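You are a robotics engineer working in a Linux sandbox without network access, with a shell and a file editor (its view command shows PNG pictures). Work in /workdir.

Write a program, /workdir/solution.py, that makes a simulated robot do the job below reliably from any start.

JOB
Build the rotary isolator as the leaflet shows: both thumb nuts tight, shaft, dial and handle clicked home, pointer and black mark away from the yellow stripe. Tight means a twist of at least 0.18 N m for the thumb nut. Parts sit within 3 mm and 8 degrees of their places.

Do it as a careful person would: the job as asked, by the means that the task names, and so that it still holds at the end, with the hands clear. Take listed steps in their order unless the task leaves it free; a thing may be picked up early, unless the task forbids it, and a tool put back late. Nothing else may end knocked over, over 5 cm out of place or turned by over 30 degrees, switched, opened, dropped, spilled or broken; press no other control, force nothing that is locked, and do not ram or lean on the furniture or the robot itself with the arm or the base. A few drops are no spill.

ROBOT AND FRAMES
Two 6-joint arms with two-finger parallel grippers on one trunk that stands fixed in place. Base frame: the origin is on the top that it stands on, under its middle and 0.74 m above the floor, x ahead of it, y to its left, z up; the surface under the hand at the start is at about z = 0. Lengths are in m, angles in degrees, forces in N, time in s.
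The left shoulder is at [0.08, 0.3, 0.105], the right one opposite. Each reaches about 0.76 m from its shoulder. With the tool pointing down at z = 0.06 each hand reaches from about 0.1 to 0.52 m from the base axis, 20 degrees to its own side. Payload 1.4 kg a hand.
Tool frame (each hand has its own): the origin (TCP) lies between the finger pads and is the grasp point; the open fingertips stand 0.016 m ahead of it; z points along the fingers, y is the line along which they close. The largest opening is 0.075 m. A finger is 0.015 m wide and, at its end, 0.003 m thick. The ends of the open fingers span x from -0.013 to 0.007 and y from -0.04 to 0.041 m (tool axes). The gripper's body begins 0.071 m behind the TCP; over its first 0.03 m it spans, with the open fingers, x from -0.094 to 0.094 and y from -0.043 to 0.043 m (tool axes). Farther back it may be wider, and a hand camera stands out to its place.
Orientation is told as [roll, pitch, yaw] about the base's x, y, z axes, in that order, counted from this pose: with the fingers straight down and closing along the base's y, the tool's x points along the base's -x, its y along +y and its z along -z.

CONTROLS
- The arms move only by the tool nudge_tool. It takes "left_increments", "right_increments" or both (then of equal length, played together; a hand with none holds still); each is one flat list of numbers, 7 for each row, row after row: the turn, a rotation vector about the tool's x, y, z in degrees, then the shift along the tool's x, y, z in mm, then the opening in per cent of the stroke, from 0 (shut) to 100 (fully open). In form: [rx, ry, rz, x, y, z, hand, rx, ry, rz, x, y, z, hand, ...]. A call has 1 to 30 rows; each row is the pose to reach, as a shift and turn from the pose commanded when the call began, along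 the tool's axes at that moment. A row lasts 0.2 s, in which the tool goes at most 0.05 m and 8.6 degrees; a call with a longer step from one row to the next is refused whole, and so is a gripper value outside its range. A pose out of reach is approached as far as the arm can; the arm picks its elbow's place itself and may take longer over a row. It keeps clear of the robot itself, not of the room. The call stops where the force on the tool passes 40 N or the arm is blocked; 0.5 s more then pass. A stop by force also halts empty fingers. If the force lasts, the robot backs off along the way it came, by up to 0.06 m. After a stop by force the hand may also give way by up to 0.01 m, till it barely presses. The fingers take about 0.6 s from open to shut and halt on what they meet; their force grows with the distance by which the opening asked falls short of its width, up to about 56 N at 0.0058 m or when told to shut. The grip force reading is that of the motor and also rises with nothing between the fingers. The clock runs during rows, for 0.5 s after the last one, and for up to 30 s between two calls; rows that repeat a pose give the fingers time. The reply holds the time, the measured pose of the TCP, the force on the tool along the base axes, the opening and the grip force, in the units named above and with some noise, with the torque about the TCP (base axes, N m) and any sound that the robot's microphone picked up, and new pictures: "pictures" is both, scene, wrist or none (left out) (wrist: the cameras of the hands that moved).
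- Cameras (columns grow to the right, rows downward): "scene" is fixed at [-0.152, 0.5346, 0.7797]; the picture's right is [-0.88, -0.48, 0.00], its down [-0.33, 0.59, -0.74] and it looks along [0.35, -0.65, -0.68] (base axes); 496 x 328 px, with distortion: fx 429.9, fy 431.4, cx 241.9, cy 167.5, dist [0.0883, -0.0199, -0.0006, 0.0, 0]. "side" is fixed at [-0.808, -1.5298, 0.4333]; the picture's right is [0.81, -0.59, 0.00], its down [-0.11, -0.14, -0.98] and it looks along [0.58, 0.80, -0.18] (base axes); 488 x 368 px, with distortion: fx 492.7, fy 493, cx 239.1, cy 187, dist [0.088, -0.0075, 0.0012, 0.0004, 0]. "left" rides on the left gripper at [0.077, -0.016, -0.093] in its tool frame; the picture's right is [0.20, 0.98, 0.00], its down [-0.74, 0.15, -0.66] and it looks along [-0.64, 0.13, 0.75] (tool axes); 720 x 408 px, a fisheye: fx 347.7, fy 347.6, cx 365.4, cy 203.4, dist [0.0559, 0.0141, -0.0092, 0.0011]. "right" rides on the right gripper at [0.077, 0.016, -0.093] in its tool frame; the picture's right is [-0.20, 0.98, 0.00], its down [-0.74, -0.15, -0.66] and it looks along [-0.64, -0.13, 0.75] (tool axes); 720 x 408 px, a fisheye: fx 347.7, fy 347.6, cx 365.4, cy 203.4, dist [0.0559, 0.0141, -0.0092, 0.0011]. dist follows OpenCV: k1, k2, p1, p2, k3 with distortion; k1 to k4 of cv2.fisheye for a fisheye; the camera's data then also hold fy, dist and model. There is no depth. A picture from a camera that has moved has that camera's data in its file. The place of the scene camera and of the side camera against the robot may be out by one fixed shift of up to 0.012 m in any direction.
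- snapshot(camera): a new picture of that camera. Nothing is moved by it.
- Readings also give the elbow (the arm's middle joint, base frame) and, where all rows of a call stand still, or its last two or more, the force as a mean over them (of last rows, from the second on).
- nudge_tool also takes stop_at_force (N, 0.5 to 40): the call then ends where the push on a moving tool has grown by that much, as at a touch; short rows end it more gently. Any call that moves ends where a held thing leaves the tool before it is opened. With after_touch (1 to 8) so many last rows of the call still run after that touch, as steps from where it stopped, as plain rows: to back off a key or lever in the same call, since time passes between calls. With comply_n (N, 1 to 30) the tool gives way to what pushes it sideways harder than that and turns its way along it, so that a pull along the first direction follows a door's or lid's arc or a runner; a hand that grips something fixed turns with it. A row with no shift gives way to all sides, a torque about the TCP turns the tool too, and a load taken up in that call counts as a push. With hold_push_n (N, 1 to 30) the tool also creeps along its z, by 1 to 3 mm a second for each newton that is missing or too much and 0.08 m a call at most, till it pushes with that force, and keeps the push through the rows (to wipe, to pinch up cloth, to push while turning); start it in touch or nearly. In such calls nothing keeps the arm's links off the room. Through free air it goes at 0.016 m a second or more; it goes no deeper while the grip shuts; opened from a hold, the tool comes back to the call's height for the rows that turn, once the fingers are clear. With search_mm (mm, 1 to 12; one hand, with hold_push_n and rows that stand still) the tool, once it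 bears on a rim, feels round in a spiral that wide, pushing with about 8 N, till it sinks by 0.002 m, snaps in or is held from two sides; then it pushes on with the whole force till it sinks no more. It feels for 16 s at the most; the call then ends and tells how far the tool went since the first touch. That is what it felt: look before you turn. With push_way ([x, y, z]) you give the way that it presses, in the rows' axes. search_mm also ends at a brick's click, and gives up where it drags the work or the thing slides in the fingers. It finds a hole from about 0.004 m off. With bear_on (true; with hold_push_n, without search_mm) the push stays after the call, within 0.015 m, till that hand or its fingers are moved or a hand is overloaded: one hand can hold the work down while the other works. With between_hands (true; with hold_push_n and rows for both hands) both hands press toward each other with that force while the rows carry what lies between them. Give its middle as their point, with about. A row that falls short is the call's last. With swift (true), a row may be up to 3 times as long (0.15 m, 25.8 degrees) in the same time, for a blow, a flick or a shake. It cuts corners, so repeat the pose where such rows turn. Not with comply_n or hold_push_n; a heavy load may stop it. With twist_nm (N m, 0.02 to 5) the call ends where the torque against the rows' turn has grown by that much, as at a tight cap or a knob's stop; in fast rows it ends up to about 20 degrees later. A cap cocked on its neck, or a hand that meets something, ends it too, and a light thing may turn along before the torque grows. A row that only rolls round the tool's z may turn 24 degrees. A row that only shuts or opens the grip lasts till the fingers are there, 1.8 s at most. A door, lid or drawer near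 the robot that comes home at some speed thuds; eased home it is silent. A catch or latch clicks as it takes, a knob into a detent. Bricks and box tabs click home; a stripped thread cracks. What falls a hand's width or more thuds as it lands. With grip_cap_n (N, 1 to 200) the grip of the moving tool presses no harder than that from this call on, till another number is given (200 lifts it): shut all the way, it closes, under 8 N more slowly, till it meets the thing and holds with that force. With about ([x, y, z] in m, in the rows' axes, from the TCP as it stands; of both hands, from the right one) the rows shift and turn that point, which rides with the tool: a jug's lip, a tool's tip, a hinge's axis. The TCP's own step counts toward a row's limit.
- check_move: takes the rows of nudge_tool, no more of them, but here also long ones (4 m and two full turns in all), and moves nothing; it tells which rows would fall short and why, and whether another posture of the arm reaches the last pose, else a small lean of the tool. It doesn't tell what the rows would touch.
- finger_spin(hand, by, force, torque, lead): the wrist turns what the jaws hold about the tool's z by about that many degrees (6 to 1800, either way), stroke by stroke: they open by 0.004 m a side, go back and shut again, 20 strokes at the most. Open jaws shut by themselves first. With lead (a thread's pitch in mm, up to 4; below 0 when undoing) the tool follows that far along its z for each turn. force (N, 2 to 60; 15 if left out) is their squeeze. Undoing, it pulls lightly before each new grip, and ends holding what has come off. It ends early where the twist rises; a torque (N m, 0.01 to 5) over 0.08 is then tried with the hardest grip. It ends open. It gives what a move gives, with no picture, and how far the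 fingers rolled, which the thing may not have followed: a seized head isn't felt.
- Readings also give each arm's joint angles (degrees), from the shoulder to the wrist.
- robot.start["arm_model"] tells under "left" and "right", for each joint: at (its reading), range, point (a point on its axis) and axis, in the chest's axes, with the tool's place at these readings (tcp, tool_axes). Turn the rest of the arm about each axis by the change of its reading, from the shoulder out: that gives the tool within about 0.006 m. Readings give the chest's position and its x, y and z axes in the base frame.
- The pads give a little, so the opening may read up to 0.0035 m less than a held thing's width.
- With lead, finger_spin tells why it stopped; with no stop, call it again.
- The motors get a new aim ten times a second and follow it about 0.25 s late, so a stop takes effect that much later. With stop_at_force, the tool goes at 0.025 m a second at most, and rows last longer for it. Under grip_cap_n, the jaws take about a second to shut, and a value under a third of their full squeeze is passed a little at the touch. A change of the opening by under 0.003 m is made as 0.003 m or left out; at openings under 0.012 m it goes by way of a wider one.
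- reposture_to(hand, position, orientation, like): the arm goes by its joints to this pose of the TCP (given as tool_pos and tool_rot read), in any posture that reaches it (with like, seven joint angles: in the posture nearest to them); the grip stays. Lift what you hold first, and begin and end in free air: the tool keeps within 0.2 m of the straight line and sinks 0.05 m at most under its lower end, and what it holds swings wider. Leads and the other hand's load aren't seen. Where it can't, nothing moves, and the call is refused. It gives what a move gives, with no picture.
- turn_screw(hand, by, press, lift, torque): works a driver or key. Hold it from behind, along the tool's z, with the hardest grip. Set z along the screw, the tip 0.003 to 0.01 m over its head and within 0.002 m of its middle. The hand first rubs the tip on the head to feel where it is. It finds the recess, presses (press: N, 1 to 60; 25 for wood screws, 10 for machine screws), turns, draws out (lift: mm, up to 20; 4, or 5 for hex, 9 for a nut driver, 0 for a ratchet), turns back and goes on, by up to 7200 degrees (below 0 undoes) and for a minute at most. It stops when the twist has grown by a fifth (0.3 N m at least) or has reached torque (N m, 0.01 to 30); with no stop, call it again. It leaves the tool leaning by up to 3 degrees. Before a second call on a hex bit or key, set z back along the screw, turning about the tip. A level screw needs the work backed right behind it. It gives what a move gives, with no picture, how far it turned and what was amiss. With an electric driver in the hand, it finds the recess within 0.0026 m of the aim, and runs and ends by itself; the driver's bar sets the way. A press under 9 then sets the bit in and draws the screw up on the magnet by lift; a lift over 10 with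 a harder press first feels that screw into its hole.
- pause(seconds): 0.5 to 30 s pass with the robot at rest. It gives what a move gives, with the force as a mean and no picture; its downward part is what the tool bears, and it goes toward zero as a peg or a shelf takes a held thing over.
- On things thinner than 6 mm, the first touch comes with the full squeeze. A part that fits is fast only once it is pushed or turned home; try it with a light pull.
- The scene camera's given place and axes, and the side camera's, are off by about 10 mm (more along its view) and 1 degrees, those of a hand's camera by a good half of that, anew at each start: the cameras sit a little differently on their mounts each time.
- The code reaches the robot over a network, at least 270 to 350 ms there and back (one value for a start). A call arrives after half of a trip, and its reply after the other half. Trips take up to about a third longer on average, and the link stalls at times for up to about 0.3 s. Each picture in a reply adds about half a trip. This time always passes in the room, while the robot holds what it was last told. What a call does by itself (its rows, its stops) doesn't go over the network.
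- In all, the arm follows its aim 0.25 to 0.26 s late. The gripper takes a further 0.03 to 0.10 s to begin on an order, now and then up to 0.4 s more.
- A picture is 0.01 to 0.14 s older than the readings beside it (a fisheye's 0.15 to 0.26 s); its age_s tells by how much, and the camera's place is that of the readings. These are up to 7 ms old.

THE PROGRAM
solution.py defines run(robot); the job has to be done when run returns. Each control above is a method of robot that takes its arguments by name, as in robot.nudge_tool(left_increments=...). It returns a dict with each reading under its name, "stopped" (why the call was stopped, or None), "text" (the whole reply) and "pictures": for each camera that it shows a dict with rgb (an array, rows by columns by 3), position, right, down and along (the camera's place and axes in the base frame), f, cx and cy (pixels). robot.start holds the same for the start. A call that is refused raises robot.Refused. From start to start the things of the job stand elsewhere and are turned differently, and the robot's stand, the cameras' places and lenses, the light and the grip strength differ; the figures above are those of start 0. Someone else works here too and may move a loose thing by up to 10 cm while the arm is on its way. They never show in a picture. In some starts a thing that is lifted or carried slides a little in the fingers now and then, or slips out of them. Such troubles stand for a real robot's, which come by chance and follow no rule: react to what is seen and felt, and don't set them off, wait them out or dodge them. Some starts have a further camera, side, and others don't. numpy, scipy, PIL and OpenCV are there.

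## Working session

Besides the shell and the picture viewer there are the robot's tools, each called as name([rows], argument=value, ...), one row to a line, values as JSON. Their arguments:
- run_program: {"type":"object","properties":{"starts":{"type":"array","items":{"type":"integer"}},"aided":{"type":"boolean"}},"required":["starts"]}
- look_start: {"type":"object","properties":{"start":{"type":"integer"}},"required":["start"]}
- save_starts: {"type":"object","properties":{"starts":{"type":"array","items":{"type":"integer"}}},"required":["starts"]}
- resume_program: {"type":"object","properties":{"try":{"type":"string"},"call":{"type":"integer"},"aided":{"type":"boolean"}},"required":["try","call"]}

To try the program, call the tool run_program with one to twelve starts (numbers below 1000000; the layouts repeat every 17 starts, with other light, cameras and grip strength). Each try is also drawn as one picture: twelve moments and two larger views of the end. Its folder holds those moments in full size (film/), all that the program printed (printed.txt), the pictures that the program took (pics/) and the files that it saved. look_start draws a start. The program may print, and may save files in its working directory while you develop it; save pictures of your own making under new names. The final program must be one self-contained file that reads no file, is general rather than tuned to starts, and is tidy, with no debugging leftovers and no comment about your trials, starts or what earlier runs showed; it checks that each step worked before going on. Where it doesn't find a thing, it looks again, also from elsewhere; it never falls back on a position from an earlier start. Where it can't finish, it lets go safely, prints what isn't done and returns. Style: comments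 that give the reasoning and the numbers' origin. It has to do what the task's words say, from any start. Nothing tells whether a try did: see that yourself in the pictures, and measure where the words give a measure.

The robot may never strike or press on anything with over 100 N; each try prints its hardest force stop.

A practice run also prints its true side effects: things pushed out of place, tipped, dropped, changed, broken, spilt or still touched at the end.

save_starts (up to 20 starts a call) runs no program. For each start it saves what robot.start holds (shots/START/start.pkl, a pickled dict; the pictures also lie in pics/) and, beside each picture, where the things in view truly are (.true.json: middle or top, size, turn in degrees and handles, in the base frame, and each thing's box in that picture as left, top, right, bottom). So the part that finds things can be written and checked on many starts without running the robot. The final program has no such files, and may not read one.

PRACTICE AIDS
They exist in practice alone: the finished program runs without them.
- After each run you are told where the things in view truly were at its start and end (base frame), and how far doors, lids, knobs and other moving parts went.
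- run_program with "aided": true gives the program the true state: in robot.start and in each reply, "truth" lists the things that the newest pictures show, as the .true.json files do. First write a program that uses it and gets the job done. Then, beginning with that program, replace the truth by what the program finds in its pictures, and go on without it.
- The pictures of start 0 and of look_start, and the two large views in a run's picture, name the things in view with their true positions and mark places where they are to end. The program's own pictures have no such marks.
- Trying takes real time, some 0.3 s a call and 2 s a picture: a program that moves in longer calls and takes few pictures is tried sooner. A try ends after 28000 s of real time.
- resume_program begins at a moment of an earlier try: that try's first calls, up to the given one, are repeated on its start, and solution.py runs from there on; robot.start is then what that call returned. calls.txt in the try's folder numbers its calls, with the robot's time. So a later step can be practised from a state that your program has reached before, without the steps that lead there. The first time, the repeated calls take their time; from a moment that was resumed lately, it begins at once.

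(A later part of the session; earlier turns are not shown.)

```bash
cd /workdir; cat dev/src/c_arm.py dev/src/d_picture.py
```

```text
# --------------------------------------------------------------------------- arms

JOINTS = [0, 1, 3, 4, 5, 6]                     # the third of the seven readings is no joint
ROW_MM, ROW_TURN = 36.0, 7.5 * DEG              # a row may take 50 mm and 8.6 degrees
JOINT_MARGIN = 2.5 * DEG


class Arm:
    """One arm: its kinematics, what has been learnt of their errors, and its calls.

    `q` always means joint angles as the motors read them.  The true joints differ from them by
    offsets and by sag under gravity; `rest` is what that model leaves over near the present
    posture, and `mount` is the true place of the camera on the hand."""

    def __init__(self, robot, side):
        self.robot, self.side = robot, side
        start, model = robot.start, robot.start["arm_model"][side]
        chest = frame(np.array(start["chest axes"]).T, np.array(start["chest position"]) * 1000)
        self.home = np.array(model["at"])[JOINTS] * DEG
        self.low, self.high = (np.array(model["range"])[JOINTS] * DEG + [JOINT_MARGIN, -JOINT_MARGIN]).T
        self.pivots = place(chest, np.array(model["point"])[JOINTS] * 1000)
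        self.axes = np.array(model["axis"])[JOINTS] @ chest[:3, :3].T
        self.axes /= norm(self.axes)[:, None]
        self.home_tool = chest @ frame(np.array(model["tool_axes"]).T, np.array(model["tcp"]) * 1000)
        self.shoulder = self.pivots[0] * [1, 1, 0]
        self.errors, self.rest = np.zeros(10), pose()
        self.command, self.held = 100.0, None
        self.note(start)
        camera = start["pictures"][side]
        axes = np.c_[camera["right"], camera["down"], camera["along"]]
        self.mount = invert(self.read) @ frame(axes, np.array(camera["position"]) * 1000)
        self.lens, self.q_looked = Lens(camera), self.q

    # ---- kinematics; all of it takes stacks of postures

    def chain(self, q):
        """Tool pose, joint pivots and joint axes at these angles."""
        angle = np.asarray(q) - self.home
        m = np.broadcast_to(np.eye(4), angle.shape[:-1] + (4, 4))
        pivots, axes = [], []
        for i, (pivot, axis) in enumerate(zip(self.pivots, self.axes)):
            pivots.append(m[..., :3, :3] @ pivot + m[..., :3, 3])
            axes.append(m[..., :3, :3] @ axis)
            k = np.zeros((4, 4))
            k[:3, :3], k[:3, 3] = skew(axis), np.cross(pivot, axis)
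            a = angle[..., i, None, None]
            m = m @ (np.eye(4) + np.sin(a) * k + (1 - np.cos(a)) * (k @ k))
        return m @ self.home_tool, np.stack(pivots, -2), np.stack(axes, -2)

    def loads(self, q):
        """Rough gravity torques (N m) on joints 2 to 5, for links of 0.7 to 1.3 kg."""
        tool, pivots, axes = self.chain(q)
        weights = [((pivots[..., 1, :] + pivots[..., 2, :]) / 2, 0.013, 1),
                   ((pivots[..., 2, :] + pivots[..., 3, :]) / 2, 0.010, 2),
                   (pivots[..., 4, :], 0.007, 3), ((pivots[..., 5, :] + tool[..., :3, 3]) / 2, 0.007, 5)]
        return np.stack([sum(w * (np.cross(UP, c - pivots[..., j, :]) * axes[..., j, :]).sum(-1)
                             for c, w, link in weights if link >= j) for j in range(1, 5)], -1)

    def true_joints(self, q):
        out = q + self.errors[:6]
        out[..., 1:5] += self.errors[6:] * self.loads(q)
        return out

    def tool_at(self, q):
        return self.chain(self.true_joints(q))[0] @ self.rest

    def sensitivity(self):
        """How the true tool pose (a twist in its own frame) depends on `errors`."""
        tool, pivots, axes = self.chain(self.true_joints(self.q))
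        rates = np.c_[np.cross(axes, tool[:3, 3] - pivots) @ tool[:3, :3], axes @ tool[:3, :3]].T
        return np.c_[rates, rates[:, 1:5] * self.loads(self.q)]

    def descend_on(self, goals, q, rounds, low=-np.inf, high=np.inf, turn_weight=200.0):
        """Damped Newton steps on the plain chain; returns the angles and what is still missing."""
        weight = np.r_[1, 1, 1, [turn_weight] * 3]
        for _ in range(rounds):
            tool, pivots, axes = self.chain(q)
            miss = untwist(goals @ invert(tool))
            miss[..., :3] = goals[..., :3, 3] - tool[..., :3, 3]
            miss *= weight
            if np.abs(miss).max() < 0.02:
                break
            rates = np.concatenate([np.cross(axes, tool[..., None, :3, 3] - pivots), axes], -1) * weight
            pull = (rates @ miss[..., None])[..., 0]
            rates = rates * ~((q <= low) & (pull < 0) | (q >= high) & (pull > 0))[..., None]
            normal = rates @ np.swapaxes(rates, -1, -2) + 10 * np.eye(6)
            step = np.linalg.solve(normal, rates @ miss[..., None])[..., 0]
            q = np.clip(q + step * np.minimum(1, 0.5 / (np.abs(step).max(-1, keepdims=True) + 1e-9)), low, high)
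        return q, norm(miss)

    def solve(self, goals, seed=None, turn_weight=200.0):
        """Angles that bring the true tool to the goals, and whether they get there."""
        goals = goals @ invert(self.rest)
        if seed is None:
            wrist = place(goals, np.array([[-43.0, 0, -150]]))[..., 0, :] - self.shoulder
            q = np.broadcast_to(self.home, goals.shape[:-2] + (6,)).copy()
            bearing, mirror = np.arctan2(wrist[..., 1], wrist[..., 0]), np.sign(self.axes[0, 2])
            q[..., 0] = mirror * bearing
            q[..., 5] = mirror * wrap(bearing - np.arctan2(-goals[..., 0, 1], goals[..., 1, 1]))
            q = self.descend_on(goals, q, 8)[0]
        else:
            q = np.broadcast_to(seed, goals.shape[:-2] + (6,))
        for rounds in (6, 3):
            off = self.true_joints(q) - q
            q, miss = self.descend_on(goals, np.clip(q, self.low, self.high) + off, rounds,
                                      self.low + off, self.high + off, turn_weight)
            q = q - off
        return q, miss < 0.5

    @property
    def tool(self):
        return self.tool_at(self.q)

    # ---- calls

    def note(self, reply):
        """Take over the readings of a reply."""
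        def get(name):
            return np.array(reply[f"{self.side}_{name}"], float)

        turn = Rotation.from_euler("xyz", get("tool_rot"), degrees=True).as_matrix()
        self.read = frame(turn @ FINGERS_DOWN, get("tool_pos") * 1000)
        # The pose is told more finely than the angles, so these are refined to match it.
        self.q = self.descend_on(self.read, get("joint angles")[JOINTS] * DEG, 4)[0]
        self.aim = self.read
        self.opening, self.force = float(get("width")) * 1000, get("contact_force")
        self.reply = reply

    def rows(self, poses):
        steps = untwist(invert(self.aim) @ poses)
        return np.c_[steps[:, 3:] / DEG, steps[:, :3], np.full(len(steps), self.command)]

    def play(self, path, still=0, picture=False, pressing=False, **options):
        """Run through the postures, a row each, then stand for `still` rows.  Returns whether
        all rows ran.  Rows count from the pose last commanded, which is taken to be the one
        measured: that works off friction and sag.  Only while `pressing` do the two differ."""
        poses = self.chain(np.vstack([path] + [path[-1:]] * still))[0]
        while len(poses):
            # Rotation vectors stretch as they grow, so a call turns by 90 degrees at most.
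            far = norm(self.rows(poses)[:30, :3]) > 90
            count = max(1, far.argmax()) if far.any() else len(far)
            now, poses = poses[:count], poses[count:]
            arguments = {f"{self.side}_increments": self.rows(now).round(3).ravel().tolist(), **options}
            if picture and not len(poses):
                arguments["pictures"] = "wrist"
            self.note(self.robot.nudge_tool(**arguments))
            if self.reply["stopped"]:
                return False
            if pressing or len(poses):
                self.aim = now[-1]
        return True

    def between(self, a, b, pace=1.0):
        """Postures from a (left out) to b, evenly spaced and no more than a row apart."""
        fine = self.chain(np.linspace(a, b, 9))[0]
        steps = untwist(invert(fine[:-1]) @ fine[1:])
        rows = 8 * max(norm(steps[:, :3]).max() / ROW_MM, norm(steps[:, 3:]).max() / ROW_TURN) / pace
        return np.linspace(a, b, int(rows) + 2)[1:]

    def line(self, goal, step):
        """Postures on the straight way of the true tool to the goal, or None if out of reach."""
        tool = self.tool
        way = untwist(invert(tool) @ goal)
        count = int(max(norm(way[:3]) / step, norm(way[3:]) / ROW_TURN)) + 1
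        path, reached = self.solve(tool @ twist(np.linspace(0 * way, way, count + 1)[1:]), self.q)
        return path if reached.all() else None


# --------------------------------------------------------------------------- pictures

class Lens:
    """OpenCV's fisheye model of a hand camera."""

    def __init__(self, data):
        self.focal, self.centre = np.array([data["f"], data["fy"]]), np.array([data["cx"], data["cy"]])
        self.k, self.size = np.array(data["dist"]), np.array(data["rgb"].shape[1::-1])

    def stretch(self, angle):
        a2, k = angle * angle, self.k
        return 1 + a2 * (k[0] + a2 * (k[1] + a2 * (k[2] + a2 * k[3])))

    def project(self, points):
        radius = np.hypot(points[..., 0], points[..., 1]) + 1e-9
        angle = np.minimum(np.arctan2(radius, points[..., 2]), 1.5)
        return points[..., :2] * (angle * self.stretch(angle) / radius)[..., None] * self.focal + self.centre

    def rays(self, pixels):
        flat = (np.asarray(pixels, float) - self.centre) / self.focal
        angle = radius = norm(flat) + 1e-9
        for _ in range(6):
            angle = radius / self.stretch(angle)
        return np.concatenate([flat * (np.sin(angle) / radius)[..., None], np.cos(angle)[..., None]], -1)

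    def shows(self, pixels, border=3):
        return ((pixels > border) & (pixels < self.size - 1 - border)).all(-1)


# A colour is the logarithms of red/green, blue/green and brightness, less those of the table
# nearby, which takes out light and colour cast.  Listed are middle and spread of each paint.
COLOURS = {
    "white": ((0.20, 0.15, 0.15), (0.14, 0.14, 0.35)), "grey": ((0.17, 0.18, -0.15), (0.14, 0.14, 0.35)),
    "black": ((0.17, 0.16, -1.00), (0.16, 0.16, 0.45)), "ink": ((0.30, 0.10, -0.70), (0.25, 0.25, 0.80)),
    "brown": ((0.60, -0.10, -0.60), (0.22, 0.22, 0.50)), "red": ((1.15, 0.15, -0.55), (0.50, 0.20, 0.55)),
    "orange": ((0.75, -0.75, -0.30), (0.28, 0.45, 0.55)), "copper": ((0.75, -0.60, -0.40), (0.35, 0.45, 0.70)),
    "blue": ((-0.10, 0.40, -0.25), (0.18, 0.18, 0.45)), "yellow": ((0.35, -0.80, -0.20), (0.20, 0.40, 0.50)),
    "rivet": ((0.25, 0.10, 0.10), (0.20, 0.20, 0.60)), "brass": ((0.40, -0.50, -0.50), (0.30, 0.40, 0.80)),
}
PAD = 70                                        # pixels round the maps, for shifted look-ups
EDGE_WAYS = 8


def sample(image, pixels, how=cv2.INTER_LINEAR):
    pixels = pixels.astype(np.float32)
    return cv2.remap(image, pixels[..., 0], pixels[..., 1], how, borderMode=cv2.BORDER_REPLICATE)


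class Picture:
    """A hand camera's picture with maps of its colours and of its edges by direction."""

    def __init__(self, data):
        self.lens, self.rgb = Lens(data), data["rgb"].astype(np.float32)
        smooth = cv2.GaussianBlur(self.rgb, (0, 0), 0.8)
        logs = np.log(smooth + 12)
        tint, light = logs[..., ::2] - logs[..., 1:2], logs.mean(2)
        # Under any cast the table has some 20 % more green than it has red and blue.
        green = (tint.sum(2) < -0.2) & (np.abs(tint[..., 0] - tint[..., 1]) < 0.45) & (light > 4.3)
        tint -= np.median(tint[green], axis=0) if green.sum() > 500 else -0.2
        self.table = (norm(tint) < 0.11) & (light > 3.9)
        weight = cv2.resize(self.table.astype(np.float32), None, fx=0.125, fy=0.125, interpolation=cv2.INTER_AREA)
        lit = cv2.resize(light * self.table, weight.shape[::-1], interpolation=cv2.INTER_AREA)
        usual = lit.sum() / (weight.sum() + 1e-6)
        nearby = (cv2.GaussianBlur(lit, (0, 0), 4) + 0.02 * usual) / (cv2.GaussianBlur(weight, (0, 0), 4) + 0.02)
        self.colours = np.dstack([tint, light - cv2.resize(nearby, light.shape[::-1])])
        gx, gy = cv2.Sobel(smooth, -1, 1, 0) / 8, cv2.Sobel(smooth, -1, 0, 1) / 8
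        xx, xy, yy = (gx * gx).sum(2), (gx * gy).sum(2), (gy * gy).sum(2)
        self.layers = {}
        ways = np.arange(EDGE_WAYS) * np.pi / EDGE_WAYS
        across = [np.sqrt(np.maximum(c * c * xx + 2 * c * s * xy + s * s * yy, 0))
                  for c, s in zip(np.cos(ways).tolist(), np.sin(ways).tolist())]
        for k in range(EDGE_WAYS):
            sharp = cv2.dilate(np.maximum(across[k] - across[k - EDGE_WAYS // 2], 0), np.ones((2, 2)))
            self.layers[k] = np.pad(sharp / (sharp + 5), PAD, constant_values=0.2)

    def likeness(self, colour):
        """How well each pixel matches a paint, 0 to 1."""
        if colour not in self.layers:
            middle, spread = np.float32(COLOURS[colour])
            off = (((self.colours - middle) / spread) ** 2).sum(2)
            self.layers[colour] = np.pad(~self.table / (1 + (off / 3) ** 2), PAD, constant_values=0.3)
        return self.layers[colour][PAD:-PAD, PAD:-PAD]

    def look_up(self, keys, pixels, shifts):
        """Mean of the named maps at the pixels, for each shift of them all."""
        width = self.rgb.shape[1] + 2 * PAD
        cells, moves = (pixels.round().astype(int) + PAD) @ [1, width], shifts @ [1, width]
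        total = np.zeros(len(shifts))
        for key in np.unique(keys).tolist():
            if key not in self.layers:
                self.likeness(key)
            total += self.layers[key].ravel()[cells[keys == key, None] + moves].sum(0)
        return total / max(len(keys), 1)

    def edges_near(self, pixels, normals, reach):
        """Offset along each normal to the likeliest edge within reach, and its contrast."""
        steps = np.arange(-reach - 1.5, reach + 1.51, 0.5)
        line = pixels[:, None] + steps[:, None] * normals[:, None]
        beside = normals[:, None, ::-1] * [-1, 1]
        profile = sum(sample(self.rgb, line + a * beside, cv2.INTER_CUBIC) for a in (-1.5, -0.5, 0.5, 1.5)) / 4
        slope = norm(profile[:, 3:] + profile[:, 2:-1] - profile[:, 1:-2] - profile[:, :-3]) / 2
        steps = (steps[3:] + steps[:-3]) / 2
        peak = (slope[:, 1:-1] >= slope[:, 2:]) & (slope[:, 1:-1] > slope[:, :-2])
        merit = peak * np.sqrt(slope[:, 1:-1]) * np.exp(-0.5 * (steps[1:-1] / (0.6 * reach)) ** 2)
        best, row = merit.argmax(1) + 1, np.arange(len(pixels))
        a, b, c = slope[row, best - 1], slope[row, best], slope[row, best + 1]
        found = merit.max(1) > 0
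        return found * (steps[best] + 0.25 * (a - c) / np.minimum(a - 2 * b + c, -1e-6)), found * b


class Sight:
    """What a picture should show of a shape that stands at `view` in the camera's frame.
    `hidden` tells which points of that frame other things cover."""

    def __init__(self, picture, shape, view, hidden, most=500):
        self.picture, self.shape, self.view, self.hidden = picture, shape, view, hidden
        eye = invert(view)[:3, 3]
        edges, skin = shape.edges_seen_from(eye), shape.skin_seen_from(eye)
        skin = skin[shape.skin_colours[skin] != "steel"]        # steel mirrors what is round it
        edges = edges[::len(edges) // most + 1]
        skin = skin[shape.marked[skin] | (np.arange(len(skin)) % (2 * len(skin) // most + 1) == 0)]
        points = place(view, np.vstack([shape.points[edges], shape.skin[skin]]))
        clear = picture.lens.shows(picture.lens.project(points))
        clear[clear] = ~hidden(points[clear])
        self.edges, self.skin = edges[clear[:len(edges)]], skin[clear[len(edges):]]
        self.share = len(self.edges) / max(len(edges), 1)

    def outline(self, view):
        """Edge points in the camera's frame, their pixels and the edges' normals there."""
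        points = place(view, self.shape.points[self.edges])
        pixels = self.picture.lens.project(points)
        way = self.picture.lens.project(points + 0.1 * self.shape.ways[self.edges] @ view[:3, :3].T) - pixels
        return points, pixels, way[:, ::-1] * [1, -1] / (norm(way)[:, None] + 1e-9)

    def merits(self, view, shifts):
        """Agreement of edges, of the body's colour and of the marks, for each shift in pixels."""
        picture, shape, limit = self.picture, self.shape, self.picture.lens.size - 1
        _, pixels, normals = self.outline(view)
        ways = (np.arctan2(normals[:, 1], normals[:, 0]) * EDGE_WAYS / np.pi).round().astype(int) % EDGE_WAYS
        edges = picture.look_up(ways, pixels.clip(0, limit), shifts)
        pixels = picture.lens.project(place(view, shape.skin[self.skin])).clip(0, limit)
        colours, marked = shape.skin_colours[self.skin], shape.marked[self.skin]
        body = picture.look_up(colours[~marked], pixels[~marked], shifts)
        marks = picture.look_up(colours[marked], pixels[marked], shifts) if marked.sum() > 3 else body
        return edges, body, marks

    def slide(self, view, reach):
        """The best of the views shifted across the picture by up to `reach` pixels, with its merit."""
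        best, reach = np.zeros(2, int), min(int(reach), PAD - 5)
        for span, step in ((reach, 3), (2, 1)) if reach > 6 else ((reach, 1),):
            line = np.arange(-(span // step), span // step + 1) * step
            shifts = best + np.stack(np.meshgrid(line, line), -1).reshape(-1, 2)
            edges, body, marks = self.merits(view, shifts)
            merit = 0.5 * edges + 0.35 * body + 0.15 * marks
            best = shifts[merit.argmax()]
        middle = self.outline(view)[1].mean(0)
        a, b = self.picture.lens.rays([middle, middle + best])
        moved = pose(at=(b - a) * norm(place(view, self.shape.points[self.edges]).mean(0))) @ view
        return merit.max(), moved

    def rates(self, view, points, pixels, directions):
        """Motion of the pixels along these directions for each part of a twist of the shape."""
        project = self.picture.lens.project
        pull = np.stack([((project(points + 0.01 * a) - pixels) * directions).sum(1) / 0.01 for a in view[:3, :3].T], 1)
        return np.c_[pull, np.cross(self.shape.points[self.edges], pull)]


class Fit:
    """A pose fitted to the edges of a picture, from `start`, drawn toward `expected` as the
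    covariance says.  `offset` and `noise` are what the edges alone tell, against `expected`."""

    def __init__(self, sight, start, expected, covariance, reaches=(5, 4, 3, 2, 2)):
        view, stiffness = start, np.linalg.inv(covariance)
        self.merit = self.edge_merit = self.body_merit = self.mark_merit = 0.0
        for turn, reach in enumerate(reaches):
            if turn in (0, 3):
                sight = Sight(sight.picture, sight.shape, view, sight.hidden)
            if len(sight.edges) < 15:
                return
            points, pixels, normals = sight.outline(view)
            off, contrast = sight.picture.edges_near(pixels, normals, reach)
            rates, lone = sight.rates(view, points, pixels, normals), self.lone(pixels, normals)
            trust, scale = lone * contrast ** 2 / (contrast ** 2 + 50), max(0.35, reach / 5)
            offset, step = untwist(invert(expected) @ view), np.zeros(6)
            for _ in range(4):
                weight = trust / (1 + ((off - rates @ step) / scale) ** 2) / (2 * scale) ** 2
                information, pull = (rates.T * weight) @ rates, (rates.T * weight) @ off
                step = np.linalg.solve(information + stiffness, pull - stiffness @ offset)
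            view = view @ twist(step)
        loose = np.linalg.inv(information + np.diag(spreads(100, 60) ** -2))
        self.view, self.sight = view, sight
        self.offset = offset + step + loose @ (pull - information @ step)
        # Errors along one edge go together, and the shapes are true to about 0.1 mm.
        ray = view[:3, :3].T @ view[:3, 3]
        self.noise = 3 * loose + np.diag(spreads(0.08, 0.15) ** 2)
        self.noise[:3, :3] += np.outer(ray, ray) * 0.003 ** 2
        self.edge_merit = (trust * np.exp(-(off - rates @ step) ** 2)).sum() / max(lone.sum(), 1)
        _, self.body_merit, self.mark_merit = (m[0] for m in sight.merits(view, np.zeros((1, 2), int)))
        self.merit = 0.5 * self.edge_merit + 0.3 * self.body_merit + 0.2 * self.mark_merit

    @staticmethod
    def lone(pixels, normals):
        """Edge points with no parallel edge so near that the two would blur into one."""
        a, b = cKDTree(pixels).query_pairs(4.0, output_type="ndarray").T
        apart = np.abs(((pixels[a] - pixels[b]) * normals[a]).sum(1))
        beside = np.abs(((pixels[a] - pixels[b]) * normals[b]).sum(1))
        close = (np.abs((normals[a] * normals[b]).sum(1)) > 0.95) & (np.minimum(apart, beside) > 0.7) & (apart < 2.3)
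        out = np.ones(len(pixels), bool)
        out[a[close]] = out[b[close]] = False
        return out


class FingerOutline:
    """The edges of the open fingers that their own camera sees, as measured in pictures; they
    stand in for a Shape, to find where the camera sits on the hand."""

    LINES = (((5.1, 0, 16), (5.6, 3, 17.2)), ((5.6, 3, 17.2), (5.8, 7.8, -11)), ((5.8, 7.8, -11), (6, 21.8, -45)),
             ((5.1, 0, 16), (6.3, 3.15, -50)), ((5.1, 0, 16), (-6.7, 0.3, 16)),
             ((-6.7, 0.3, 16), (-28.7, 1, -9)), ((-28.7, 1, -9), (-52.3, 2.8, -35)))

    def __init__(self, opening):
        lines = [(np.array(line) + [0, opening / 2 - 0.3, 0]) * [1, s, 1] for line in self.LINES for s in (1, -1)]
        rows = [(p, (b - a) / norm(b - a)) for a, b in lines for p in along(a, b, 2.0)]
        self.points, self.ways = map(np.array, zip(*rows))
        self.skin = np.array([(5.7, s * (opening / 2 + 3.5), z) for z in range(-30, 0, 3) for s in (1, -1)])
        self.skin_colours, self.marked = np.full(len(self.skin), "black"), np.zeros(len(self.skin), bool)

    def edges_seen_from(self, eye):
        return np.arange(len(self.points))

    def skin_seen_from(self, eye):
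        return np.arange(len(self.skin))
```

```bash
cd /workdir; cat dev/src/e_world.py
```

```text
# --------------------------------------------------------------------------- what is where

class Belief:
    """A Kalman filter over the arms' errors and the things' poses.  The values stay with their
    owners; a pose is corrected by a twist in its own frame."""

    def __init__(self):
        self.covariance, self.slots = np.zeros((0, 0)), {}

    def add(self, owner, name, spread):
        size = len(self.covariance)
        self.slots[owner, name] = np.arange(size, size + len(spread))
        self.covariance = np.pad(self.covariance, (0, len(spread)))
        self.loosen(owner, name, np.diag(spread ** 2))

    def loosen(self, owner, name, more, keep=1.0):
        """Keep this share of what ties a value down, and add to its uncertainty."""
        slots = self.slots[owner, name]
        self.covariance[slots] *= keep
        self.covariance[:, slots] *= keep
        self.covariance[np.ix_(slots, slots)] += more

    def rates(self, parts):
        """A measurement's dependence on all values, from its dependence on some."""
        out = np.zeros((6, len(self.covariance)))
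        for key, block in parts.items():
            out[:, self.slots[key]] = block
        return out

    def spread_of(self, rates):
        return rates @ self.covariance @ rates.T

    def surprise(self, rates, offset, noise):
        return offset @ np.linalg.solve(self.spread_of(rates) + noise, offset)

    def correct(self, rates, offset, noise):
        gain = np.linalg.solve(self.spread_of(rates) + noise, rates @ self.covariance).T
        self.covariance -= gain @ rates @ self.covariance
        self.covariance = (self.covariance + self.covariance.T) / 2
        change = gain @ offset
        for (owner, name), slots in self.slots.items():
            value = getattr(owner, name)
            if value is not None:
                setattr(owner, name, value + change[slots] if value.ndim == 1 else value @ twist(change[slots]))


class Thing:
    """A part or an obstacle.  Its pose counts from its parent: the table (None), the arm that
    holds it, or the base that it is built onto.  A thing not found has no pose."""

    def __init__(self, kind, shape, at=None):
        self.kind, self.shape, self.pose = kind, shape, at
        self.parent, self.seen, self.misses = None, 0, 0

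    @property
    def world(self):
        if self.parent is None:
            return self.pose
        return (self.parent.tool if isinstance(self.parent, Arm) else self.parent.world) @ self.pose

    @property
    def middle(self):
        return place(self.world, self.shape.middle[None])[0]


def upright_spread(at, mm, degrees):
    """Covariance of a pose whose spreads are told along the world's axes."""
    axes = np.kron(np.eye(2), at[:3, :3].T)
    return axes @ np.diag(spreads(mm, degrees) ** 2) @ axes.T


def match(sight, expected, covariance, start=None):
    """Fit a shape whose pose is only roughly known.  Its outline is first slid over the picture,
    at each size and turn that the covariance allows and that would move it by some pixels."""
    start = expected if start is None else start
    points, pixels, _ = sight.outline(start)
    root = np.linalg.cholesky(covariance)
    moves = np.stack([sight.rates(start, points, pixels, way) @ root for way in np.eye(2)])
    drift = moves.mean(1, keepdims=True)
    _, warps, ways = np.linalg.svd((moves - drift).reshape(-1, 6) / len(pixels) ** 0.5, full_matrices=False)
    counts = np.minimum(warps[:3] // 1.2, (4, 2, 1))
    reach = 3 + 3 * norm(drift).max()
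    tries = []
    for amounts in itertools.product(*(np.arange(-n, n + 1) * 2.4 / (n + 0.5) for n in counts)):
        view = start @ twist(root @ (np.array(amounts) @ ways[:3]))
        was, now = (place(v, sight.shape.points[sight.edges]).mean(0) for v in (start, view))
        tries.append(sight.slide(pose(at=was * norm(now) / norm(was) - now) @ view, reach))
    tries.sort(key=lambda t: -t[0])
    return max((Fit(sight, view, expected, 2 * covariance) for _, view in tries[:2]), key=lambda f: f.merit)


PARTS = ["base", "shaft", "brown deck", "black deck", "grey deck", "end plate", "dial", "handle",
         "cam", "cam", "cam", "bridge", "bridge", "bridge", "nut", "nut"]
# By how much a part may be turned about its upright axis and still be the same.
PERIOD = {"shaft": np.pi, "cam": np.pi, "bridge": np.pi, "end plate": np.pi, "nut": np.pi / 6}
# What a search goes by: a part's main paint, the height of that paint and its narrow width.
PAINT = {"base": ("blue", 6, 90), "shaft": ("white", 5, 20), "brown deck": ("brown", 10, 56),
         "black deck": ("black", 10, 56), "grey deck": ("grey", 10, 56), "end plate": ("white", 6, 56),
         "dial": ("orange", 24, 56), "handle": ("red", 15, 38), "cam": ("white", 8, 19),
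         "bridge": ("copper", 6, 10), "nut": ("black", 9, 26)}
GOOD_FIT = 0.55                                 # true fits have a merit of 0.6 to 0.95

CELL = 3.0                                      # the chart of the table
CHART = np.stack(np.meshgrid(np.arange(-200, 800, CELL), np.arange(-850, 700, CELL), [0.0]), -1)[:, :, 0]
# The leaflet is an A-frame 420 wide and 265 high that leans back by 193 from its front edge.
LEAFLET = Solids([[(x, y, z) for x in (-210, 210) for y, z in ((0, 0), (193, 0), (193, 265), (180, 265))]])
FINGER_OUTLINE_OPENING = 70.0


class World:
    """What the hand cameras have found out about the things, the table and the arms."""

    def __init__(self, robot):
        self.arms = [Arm(robot, "right"), Arm(robot, "left")]
        self.things = [Thing(kind, SHAPES[kind]) for kind in PARTS]
        self.base, self.leaflet = self.things[0], None
        self.belief, self.glimpses, self.fences = Belief(), [], np.zeros((0, 3))
        self.table = np.zeros(CHART.shape[:2], bool)
        for arm in self.arms:
            # Readings are 2 to 6 degrees off, and the camera some 6 mm and half a degree.
            self.belief.add(arm, "errors", np.r_[[3 * DEG] * 6, 0.004, 0.004, 0.012, 0.012])
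            self.belief.add(arm, "mount", spreads((4.5, 4.5, 7), 0.45))
            self.belief.add(arm, "rest", spreads(*self.REST))
            arm.finger_fits = 0
        for thing in self.things:
            self.belief.add(thing, "pose", spreads(1, 1))

    REST = (1.3, 0.35)                          # mm and degrees that the error model leaves over

    def put(self, thing, parent, at, mm, degrees):
        """Give a thing a new parent and pose, known this well along the parent's axes."""
        thing.parent, thing.pose, thing.misses = parent, at, 0
        self.belief.loosen(thing, "pose", upright_spread(at, mm, degrees), keep=0)

    def found(self):
        return [t for t in self.things if t.pose is not None]

    def missing(self):
        return [t for t in self.things if t.pose is None]

    # ---- following known things

    def expect(self, arm, thing):
        """A thing's pose in the arm's camera, and how that depends on the filter's values."""
        in_hand = thing.pose if thing.parent is arm else invert(arm.tool) @ thing.world
        view = invert(arm.mount) @ in_hand
        parts = {(thing, "pose"): np.eye(6), (arm, "mount"): -adjoint(invert(view))}
        if thing.parent is not arm:
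            parts[arm, "rest"] = -adjoint(invert(in_hand))
            parts[arm, "errors"] = parts[arm, "rest"] @ arm.sensitivity()
        if thing.parent is self.base:
            parts[self.base, "pose"] = adjoint(invert(thing.pose))
        return view, self.belief.rates(parts)

    def cover(self, arm, but=None, grow=0.4):
        """A test of which points of the camera's frame the fingers or other things hide."""
        camera = arm.tool @ arm.mount
        others = [(t.shape, invert(t.world) @ camera) for t in self.found() if t is not but]
        if self.leaflet is not None:
            others.append((LEAFLET, invert(self.leaflet) @ camera))

        def hidden(points):
            out = fingers_hide(arm.mount[:3, 3], place(arm.mount, points), arm.opening, 1.0)
            rays = points / norm(points)[:, None]
            for shape, into in others:
                middle = (shape.middle - into[:3, 3]) @ into[:3, :3]
                near = np.flatnonzero(~out & (middle @ middle - (rays @ middle) ** 2 < (shape.radius + 2) ** 2))
                if len(near):
                    # Ending the sight lines short keeps things that only touch from hiding each other.
                    ends = points[near] - 4 * grow * rays[near]
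                    out[near] = shape.hides(into[:3, 3], place(into, ends), grow)
            return out
        return hidden

    def take_in(self, arm, data):
        """Use a new picture: let the arm's leftover error fade with the way moved, learn the
        camera's mount from the fingers, and correct every known thing in view."""
        picture = Picture(data)
        kept = np.exp(-norm(arm.q - arm.q_looked) / 0.8) * 0.99
        arm.rest, arm.q_looked = twist(untwist(arm.rest) * kept), arm.q
        self.belief.loosen(arm, "rest", np.diag(spreads(*self.REST) ** 2) * (1 - kept ** 2), kept)
        if arm.finger_fits < 2 and arm.opening > FINGER_OUTLINE_OPENING:
            self.find_mount(arm, picture)
        self.fits = {}
        for thing in sorted(self.found(), key=lambda t: (t.parent is not arm, -t.shape.radius)):
            if thing.parent is arm or not isinstance(thing.parent, Arm):
                self.follow(arm, picture, thing)
        return picture

    def find_mount(self, arm, picture):
        view = invert(arm.mount)
        rates = self.belief.rates({(arm, "mount"): -adjoint(arm.mount)})
        sight = Sight(picture, FingerOutline(arm.opening), view, lambda p: np.zeros(len(p), bool))
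        fit = match(sight, view, self.belief.spread_of(rates))
        self.log("fingers", arm.side, fit)
        if fit.edge_merit > 0.5:
            self.belief.correct(rates, fit.offset, fit.noise)
            arm.finger_fits += 1

    def follow(self, arm, picture, thing):
        view, rates = self.expect(arm, thing)
        middle = place(view, thing.shape.middle[None])[0]
        if norm(middle) > 520 or middle[2] < 0:
            return
        sight = Sight(picture, thing.shape, view, self.cover(arm, thing))
        if len(sight.edges) < 25 or sight.share < (0.2 if thing.parent or thing is self.base else 0.55):
            return
        fit = match(sight, view, self.belief.spread_of(rates) + np.diag(spreads(0.2, 0.3) ** 2))
        surprise = self.belief.surprise(rates, fit.offset, fit.noise) if fit.merit else np.inf
        self.log(thing.kind, arm.side, fit, surprise, sight.share)
        if fit.merit > GOOD_FIT and surprise < 45:
            self.belief.correct(rates, fit.offset, fit.noise)
            self.fits[thing], thing.misses = fit, 0
            thing.seen += 1
        elif sight.share > 0.6:
            thing.misses += 1

    # ---- finding things

    def charted(self, arm, camera, z=0.0):
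        """Pixels of the chart's cells at this height, and which of them the camera has in view."""
        points = place(invert(camera), CHART + [0, 0, z])
        pixels, reach = arm.lens.project(points), norm(points)
        return pixels, arm.lens.shows(pixels) & (reach < 650) & (camera[2, 3] > 0.42 * reach)

    def finger_mask(self, arm):
        mask = np.zeros(arm.lens.size[::-1], np.uint8)
        for corners, side in itertools.product(FINGER.corner_sets, (1, -1)):
            points = place(invert(arm.mount), (corners + [0, arm.opening / 2, 0]) * [1, side, 1])
            cv2.fillConvexPoly(mask, cv2.convexHull(arm.lens.project(points).astype(np.int32)), 1)
        return cv2.dilate(mask, np.ones((13, 13)))

    def leads(self, arm, picture, kind):
        """Places on the table where a patch of the kind's paint lies, ringed by bare table."""
        paint, height, width = PAINT[kind]
        pixels, shown = self.charted(arm, arm.tool @ arm.mount, height)
        shown &= sample(self.finger_mask(arm), pixels, cv2.INTER_NEAREST) == 0
        likeness = picture.likeness(paint)
        if kind == "base":
            likeness = np.maximum(likeness, 0.6 * picture.likeness("black"))
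        patch = cv2.GaussianBlur(sample(likeness.astype(np.float32), pixels) * shown, (0, 0), 0.33 * width / CELL)
        bare = np.where(shown, sample(picture.table.astype(np.float32), pixels), np.float32(0.5))
        size = np.ptp(SHAPES[kind].corners[:, :2], axis=0).max() / CELL
        ring = cv2.GaussianBlur(bare, (0, 0), size)
        merit = patch * np.minimum(ring / 0.55, 1) ** 2
        rows, columns = np.nonzero((merit == cv2.dilate(merit, np.ones((int(size), int(size))))) & (merit > 0.2) & shown)
        spots = CHART[rows, columns][np.argsort(-merit[rows, columns])]
        taken = [t for t in self.found() if not isinstance(t.parent, Arm)]
        return [s for s in spots
                if all(t.shape.distance(place(invert(t.world), s[None] + [0, 0, 3]))[0] > 6 for t in taken)][:5]

    def try_at(self, arm, picture, thing, spot):
        """Best fit of a thing standing about at the spot, at any turn; returns fit and pose."""
        into, hidden = invert(arm.tool @ arm.mount), self.cover(arm, thing)
        period, step = PERIOD.get(thing.kind, 2 * np.pi), 12 * DEG if thing.shape.radius > 35 else 15 * DEG
        reach = (6 + 0.3 * thing.shape.radius) * arm.lens.focal[0] / norm(place(into, spot[None])[0])
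        tries = []
        for yaw in np.arange(0, period - 1e-6, step):
            at = shift(*spot[:2], yaw=yaw)
            sight = Sight(picture, thing.shape, into @ at, hidden, most=200)
            if sight.share > 0.6 and len(sight.edges) > 20:
                tries.append((*sight.slide(into @ at, reach), at))
        results = []
        for merit, view, at in sorted(tries, key=lambda t: -t[0])[:3]:
            if merit > 0.3:
                foot = (invert(into) @ view)[:3, 3]
                at[:2, 3] = (foot - (foot - invert(into)[:3, 3]) * foot[2] / (foot[2] - invert(into)[2, 3]))[:2]
                self.put(thing, None, at, (4, 4, 0.15), (0.1, 0.1, 7))
                view, rates = self.expect(arm, thing)
                sight = Sight(picture, thing.shape, view, hidden)
                if len(sight.edges) > 20:
                    # The lead came from this very picture, so only size and tilt are in doubt.
                    sure = self.belief.spread_of(rates)
                    across = np.c_[np.cross(view[:3, :3].T @ view[:3, 3] / norm(view[:3, 3]), np.eye(3)), np.zeros((3, 3))]
                    sure -= sure @ across.T @ np.linalg.solve(across @ sure @ across.T + 16 * np.eye(3), across @ sure)
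                    results.append((match(sight, view, sure), at))
        thing.pose = None
        return max(results, key=lambda r: r[0].merit, default=(None, None))

    def search(self, arm, picture):
        """Look in a picture for the things that are missing."""
        kinds = list(dict.fromkeys(t.kind for t in self.missing()))
        for kind in kinds:
            for spot in self.leads(arm, picture, kind):
                thing = next((t for t in self.missing() if t.kind == kind), None)
                if thing is None:
                    break
                fit, at = self.try_at(arm, picture, thing, spot)
                if fit is None:
                    continue
                self.log("new " + kind, arm.side, fit, spot=spot)
                if fit.merit > GOOD_FIT + 0.1 and fit.sight.share > 0.6:
                    self.put(thing, None, at, (60, 60, 0.15), (0.1, 0.1, 30))
                    self.belief.correct(self.expect(arm, thing)[1], fit.offset, fit.noise)
                    self.fits[thing], thing.seen = fit, 1

    def glimpse(self, arm, picture):
        """Keep a picture's bare table, and chart all such pictures anew with today's calibration."""
        clear = self.finger_mask(arm) == 0
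        self.glimpses.append((arm, arm.q, (clear * (1 + picture.table)).astype(np.uint8)))
        self.table, self.viewed = np.zeros((2,) + CHART.shape[:2], bool)
        for arm, q, mask in self.glimpses:
            pixels, shown = self.charted(arm, arm.tool_at(q) @ invert(arm.rest) @ arm.mount)
            state = sample(mask, pixels, cv2.INTER_NEAREST) * shown
            self.viewed |= state > 0
            self.table |= cv2.morphologyEx((state == 2).astype(np.uint8), cv2.MORPH_OPEN, np.ones((9, 9))) > 0
        # The table is convex and the arms stand on it.  Beyond its edges walls and cupboards may
        # rise, so the edges are fences, except those behind the robot.
        hull = ConvexHull(np.vstack([CHART[self.table], [a.shoulder for a in self.arms]])[:, :2])
        self.fences = hull.equations[hull.equations[:, 0] > -0.35]
        self.on_table = (CHART[::2, ::2, :2] @ hull.equations[:, :2].T + hull.equations[:, 2]).max(2) < -15

    def find_leaflet(self):
        """The leaflet is a 420 mm front edge with bare table before it and none behind."""
        covered = (self.viewed & ~self.table)[::2, ::2] & self.on_table
        chart = covered.astype(np.float32) - self.table[::2, ::2]
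        x, y = np.meshgrid(*[np.arange(-45, 46) * 2 * CELL] * 2)
        best = (0.0,)
        for yaw in np.arange(-180, 180, 2) * DEG:
            u, v = x * np.cos(yaw) + y * np.sin(yaw), y * np.cos(yaw) - x * np.sin(yaw)
            behind = (np.abs(u) < 210) & (v > 0) & (v < 70)
            before = (np.abs(u) < 250) & (v < 0) & (v > -40)
            beside = (np.abs(u) > 210) & (np.abs(u) < 260) & (v > 0) & (v < 25)
            template = (behind / behind.sum() - (before | beside) / (before | beside).sum()).astype(np.float32)
            merit = cv2.filter2D(chart, -1, template, borderType=cv2.BORDER_CONSTANT)
            row, column = np.unravel_index(merit.argmax(), merit.shape)
            best = max(best, (merit[row, column], *CHART[2 * row, 2 * column, :2], yaw))
        self.log("leaflet", None, None, best)
        if best[0] > 1.1:                       # 2 is a perfect match, and 1 one side of it
            self.leaflet = shift(best[1], best[2], yaw=best[3])

    def log(self, *a, **k):
        pass
```

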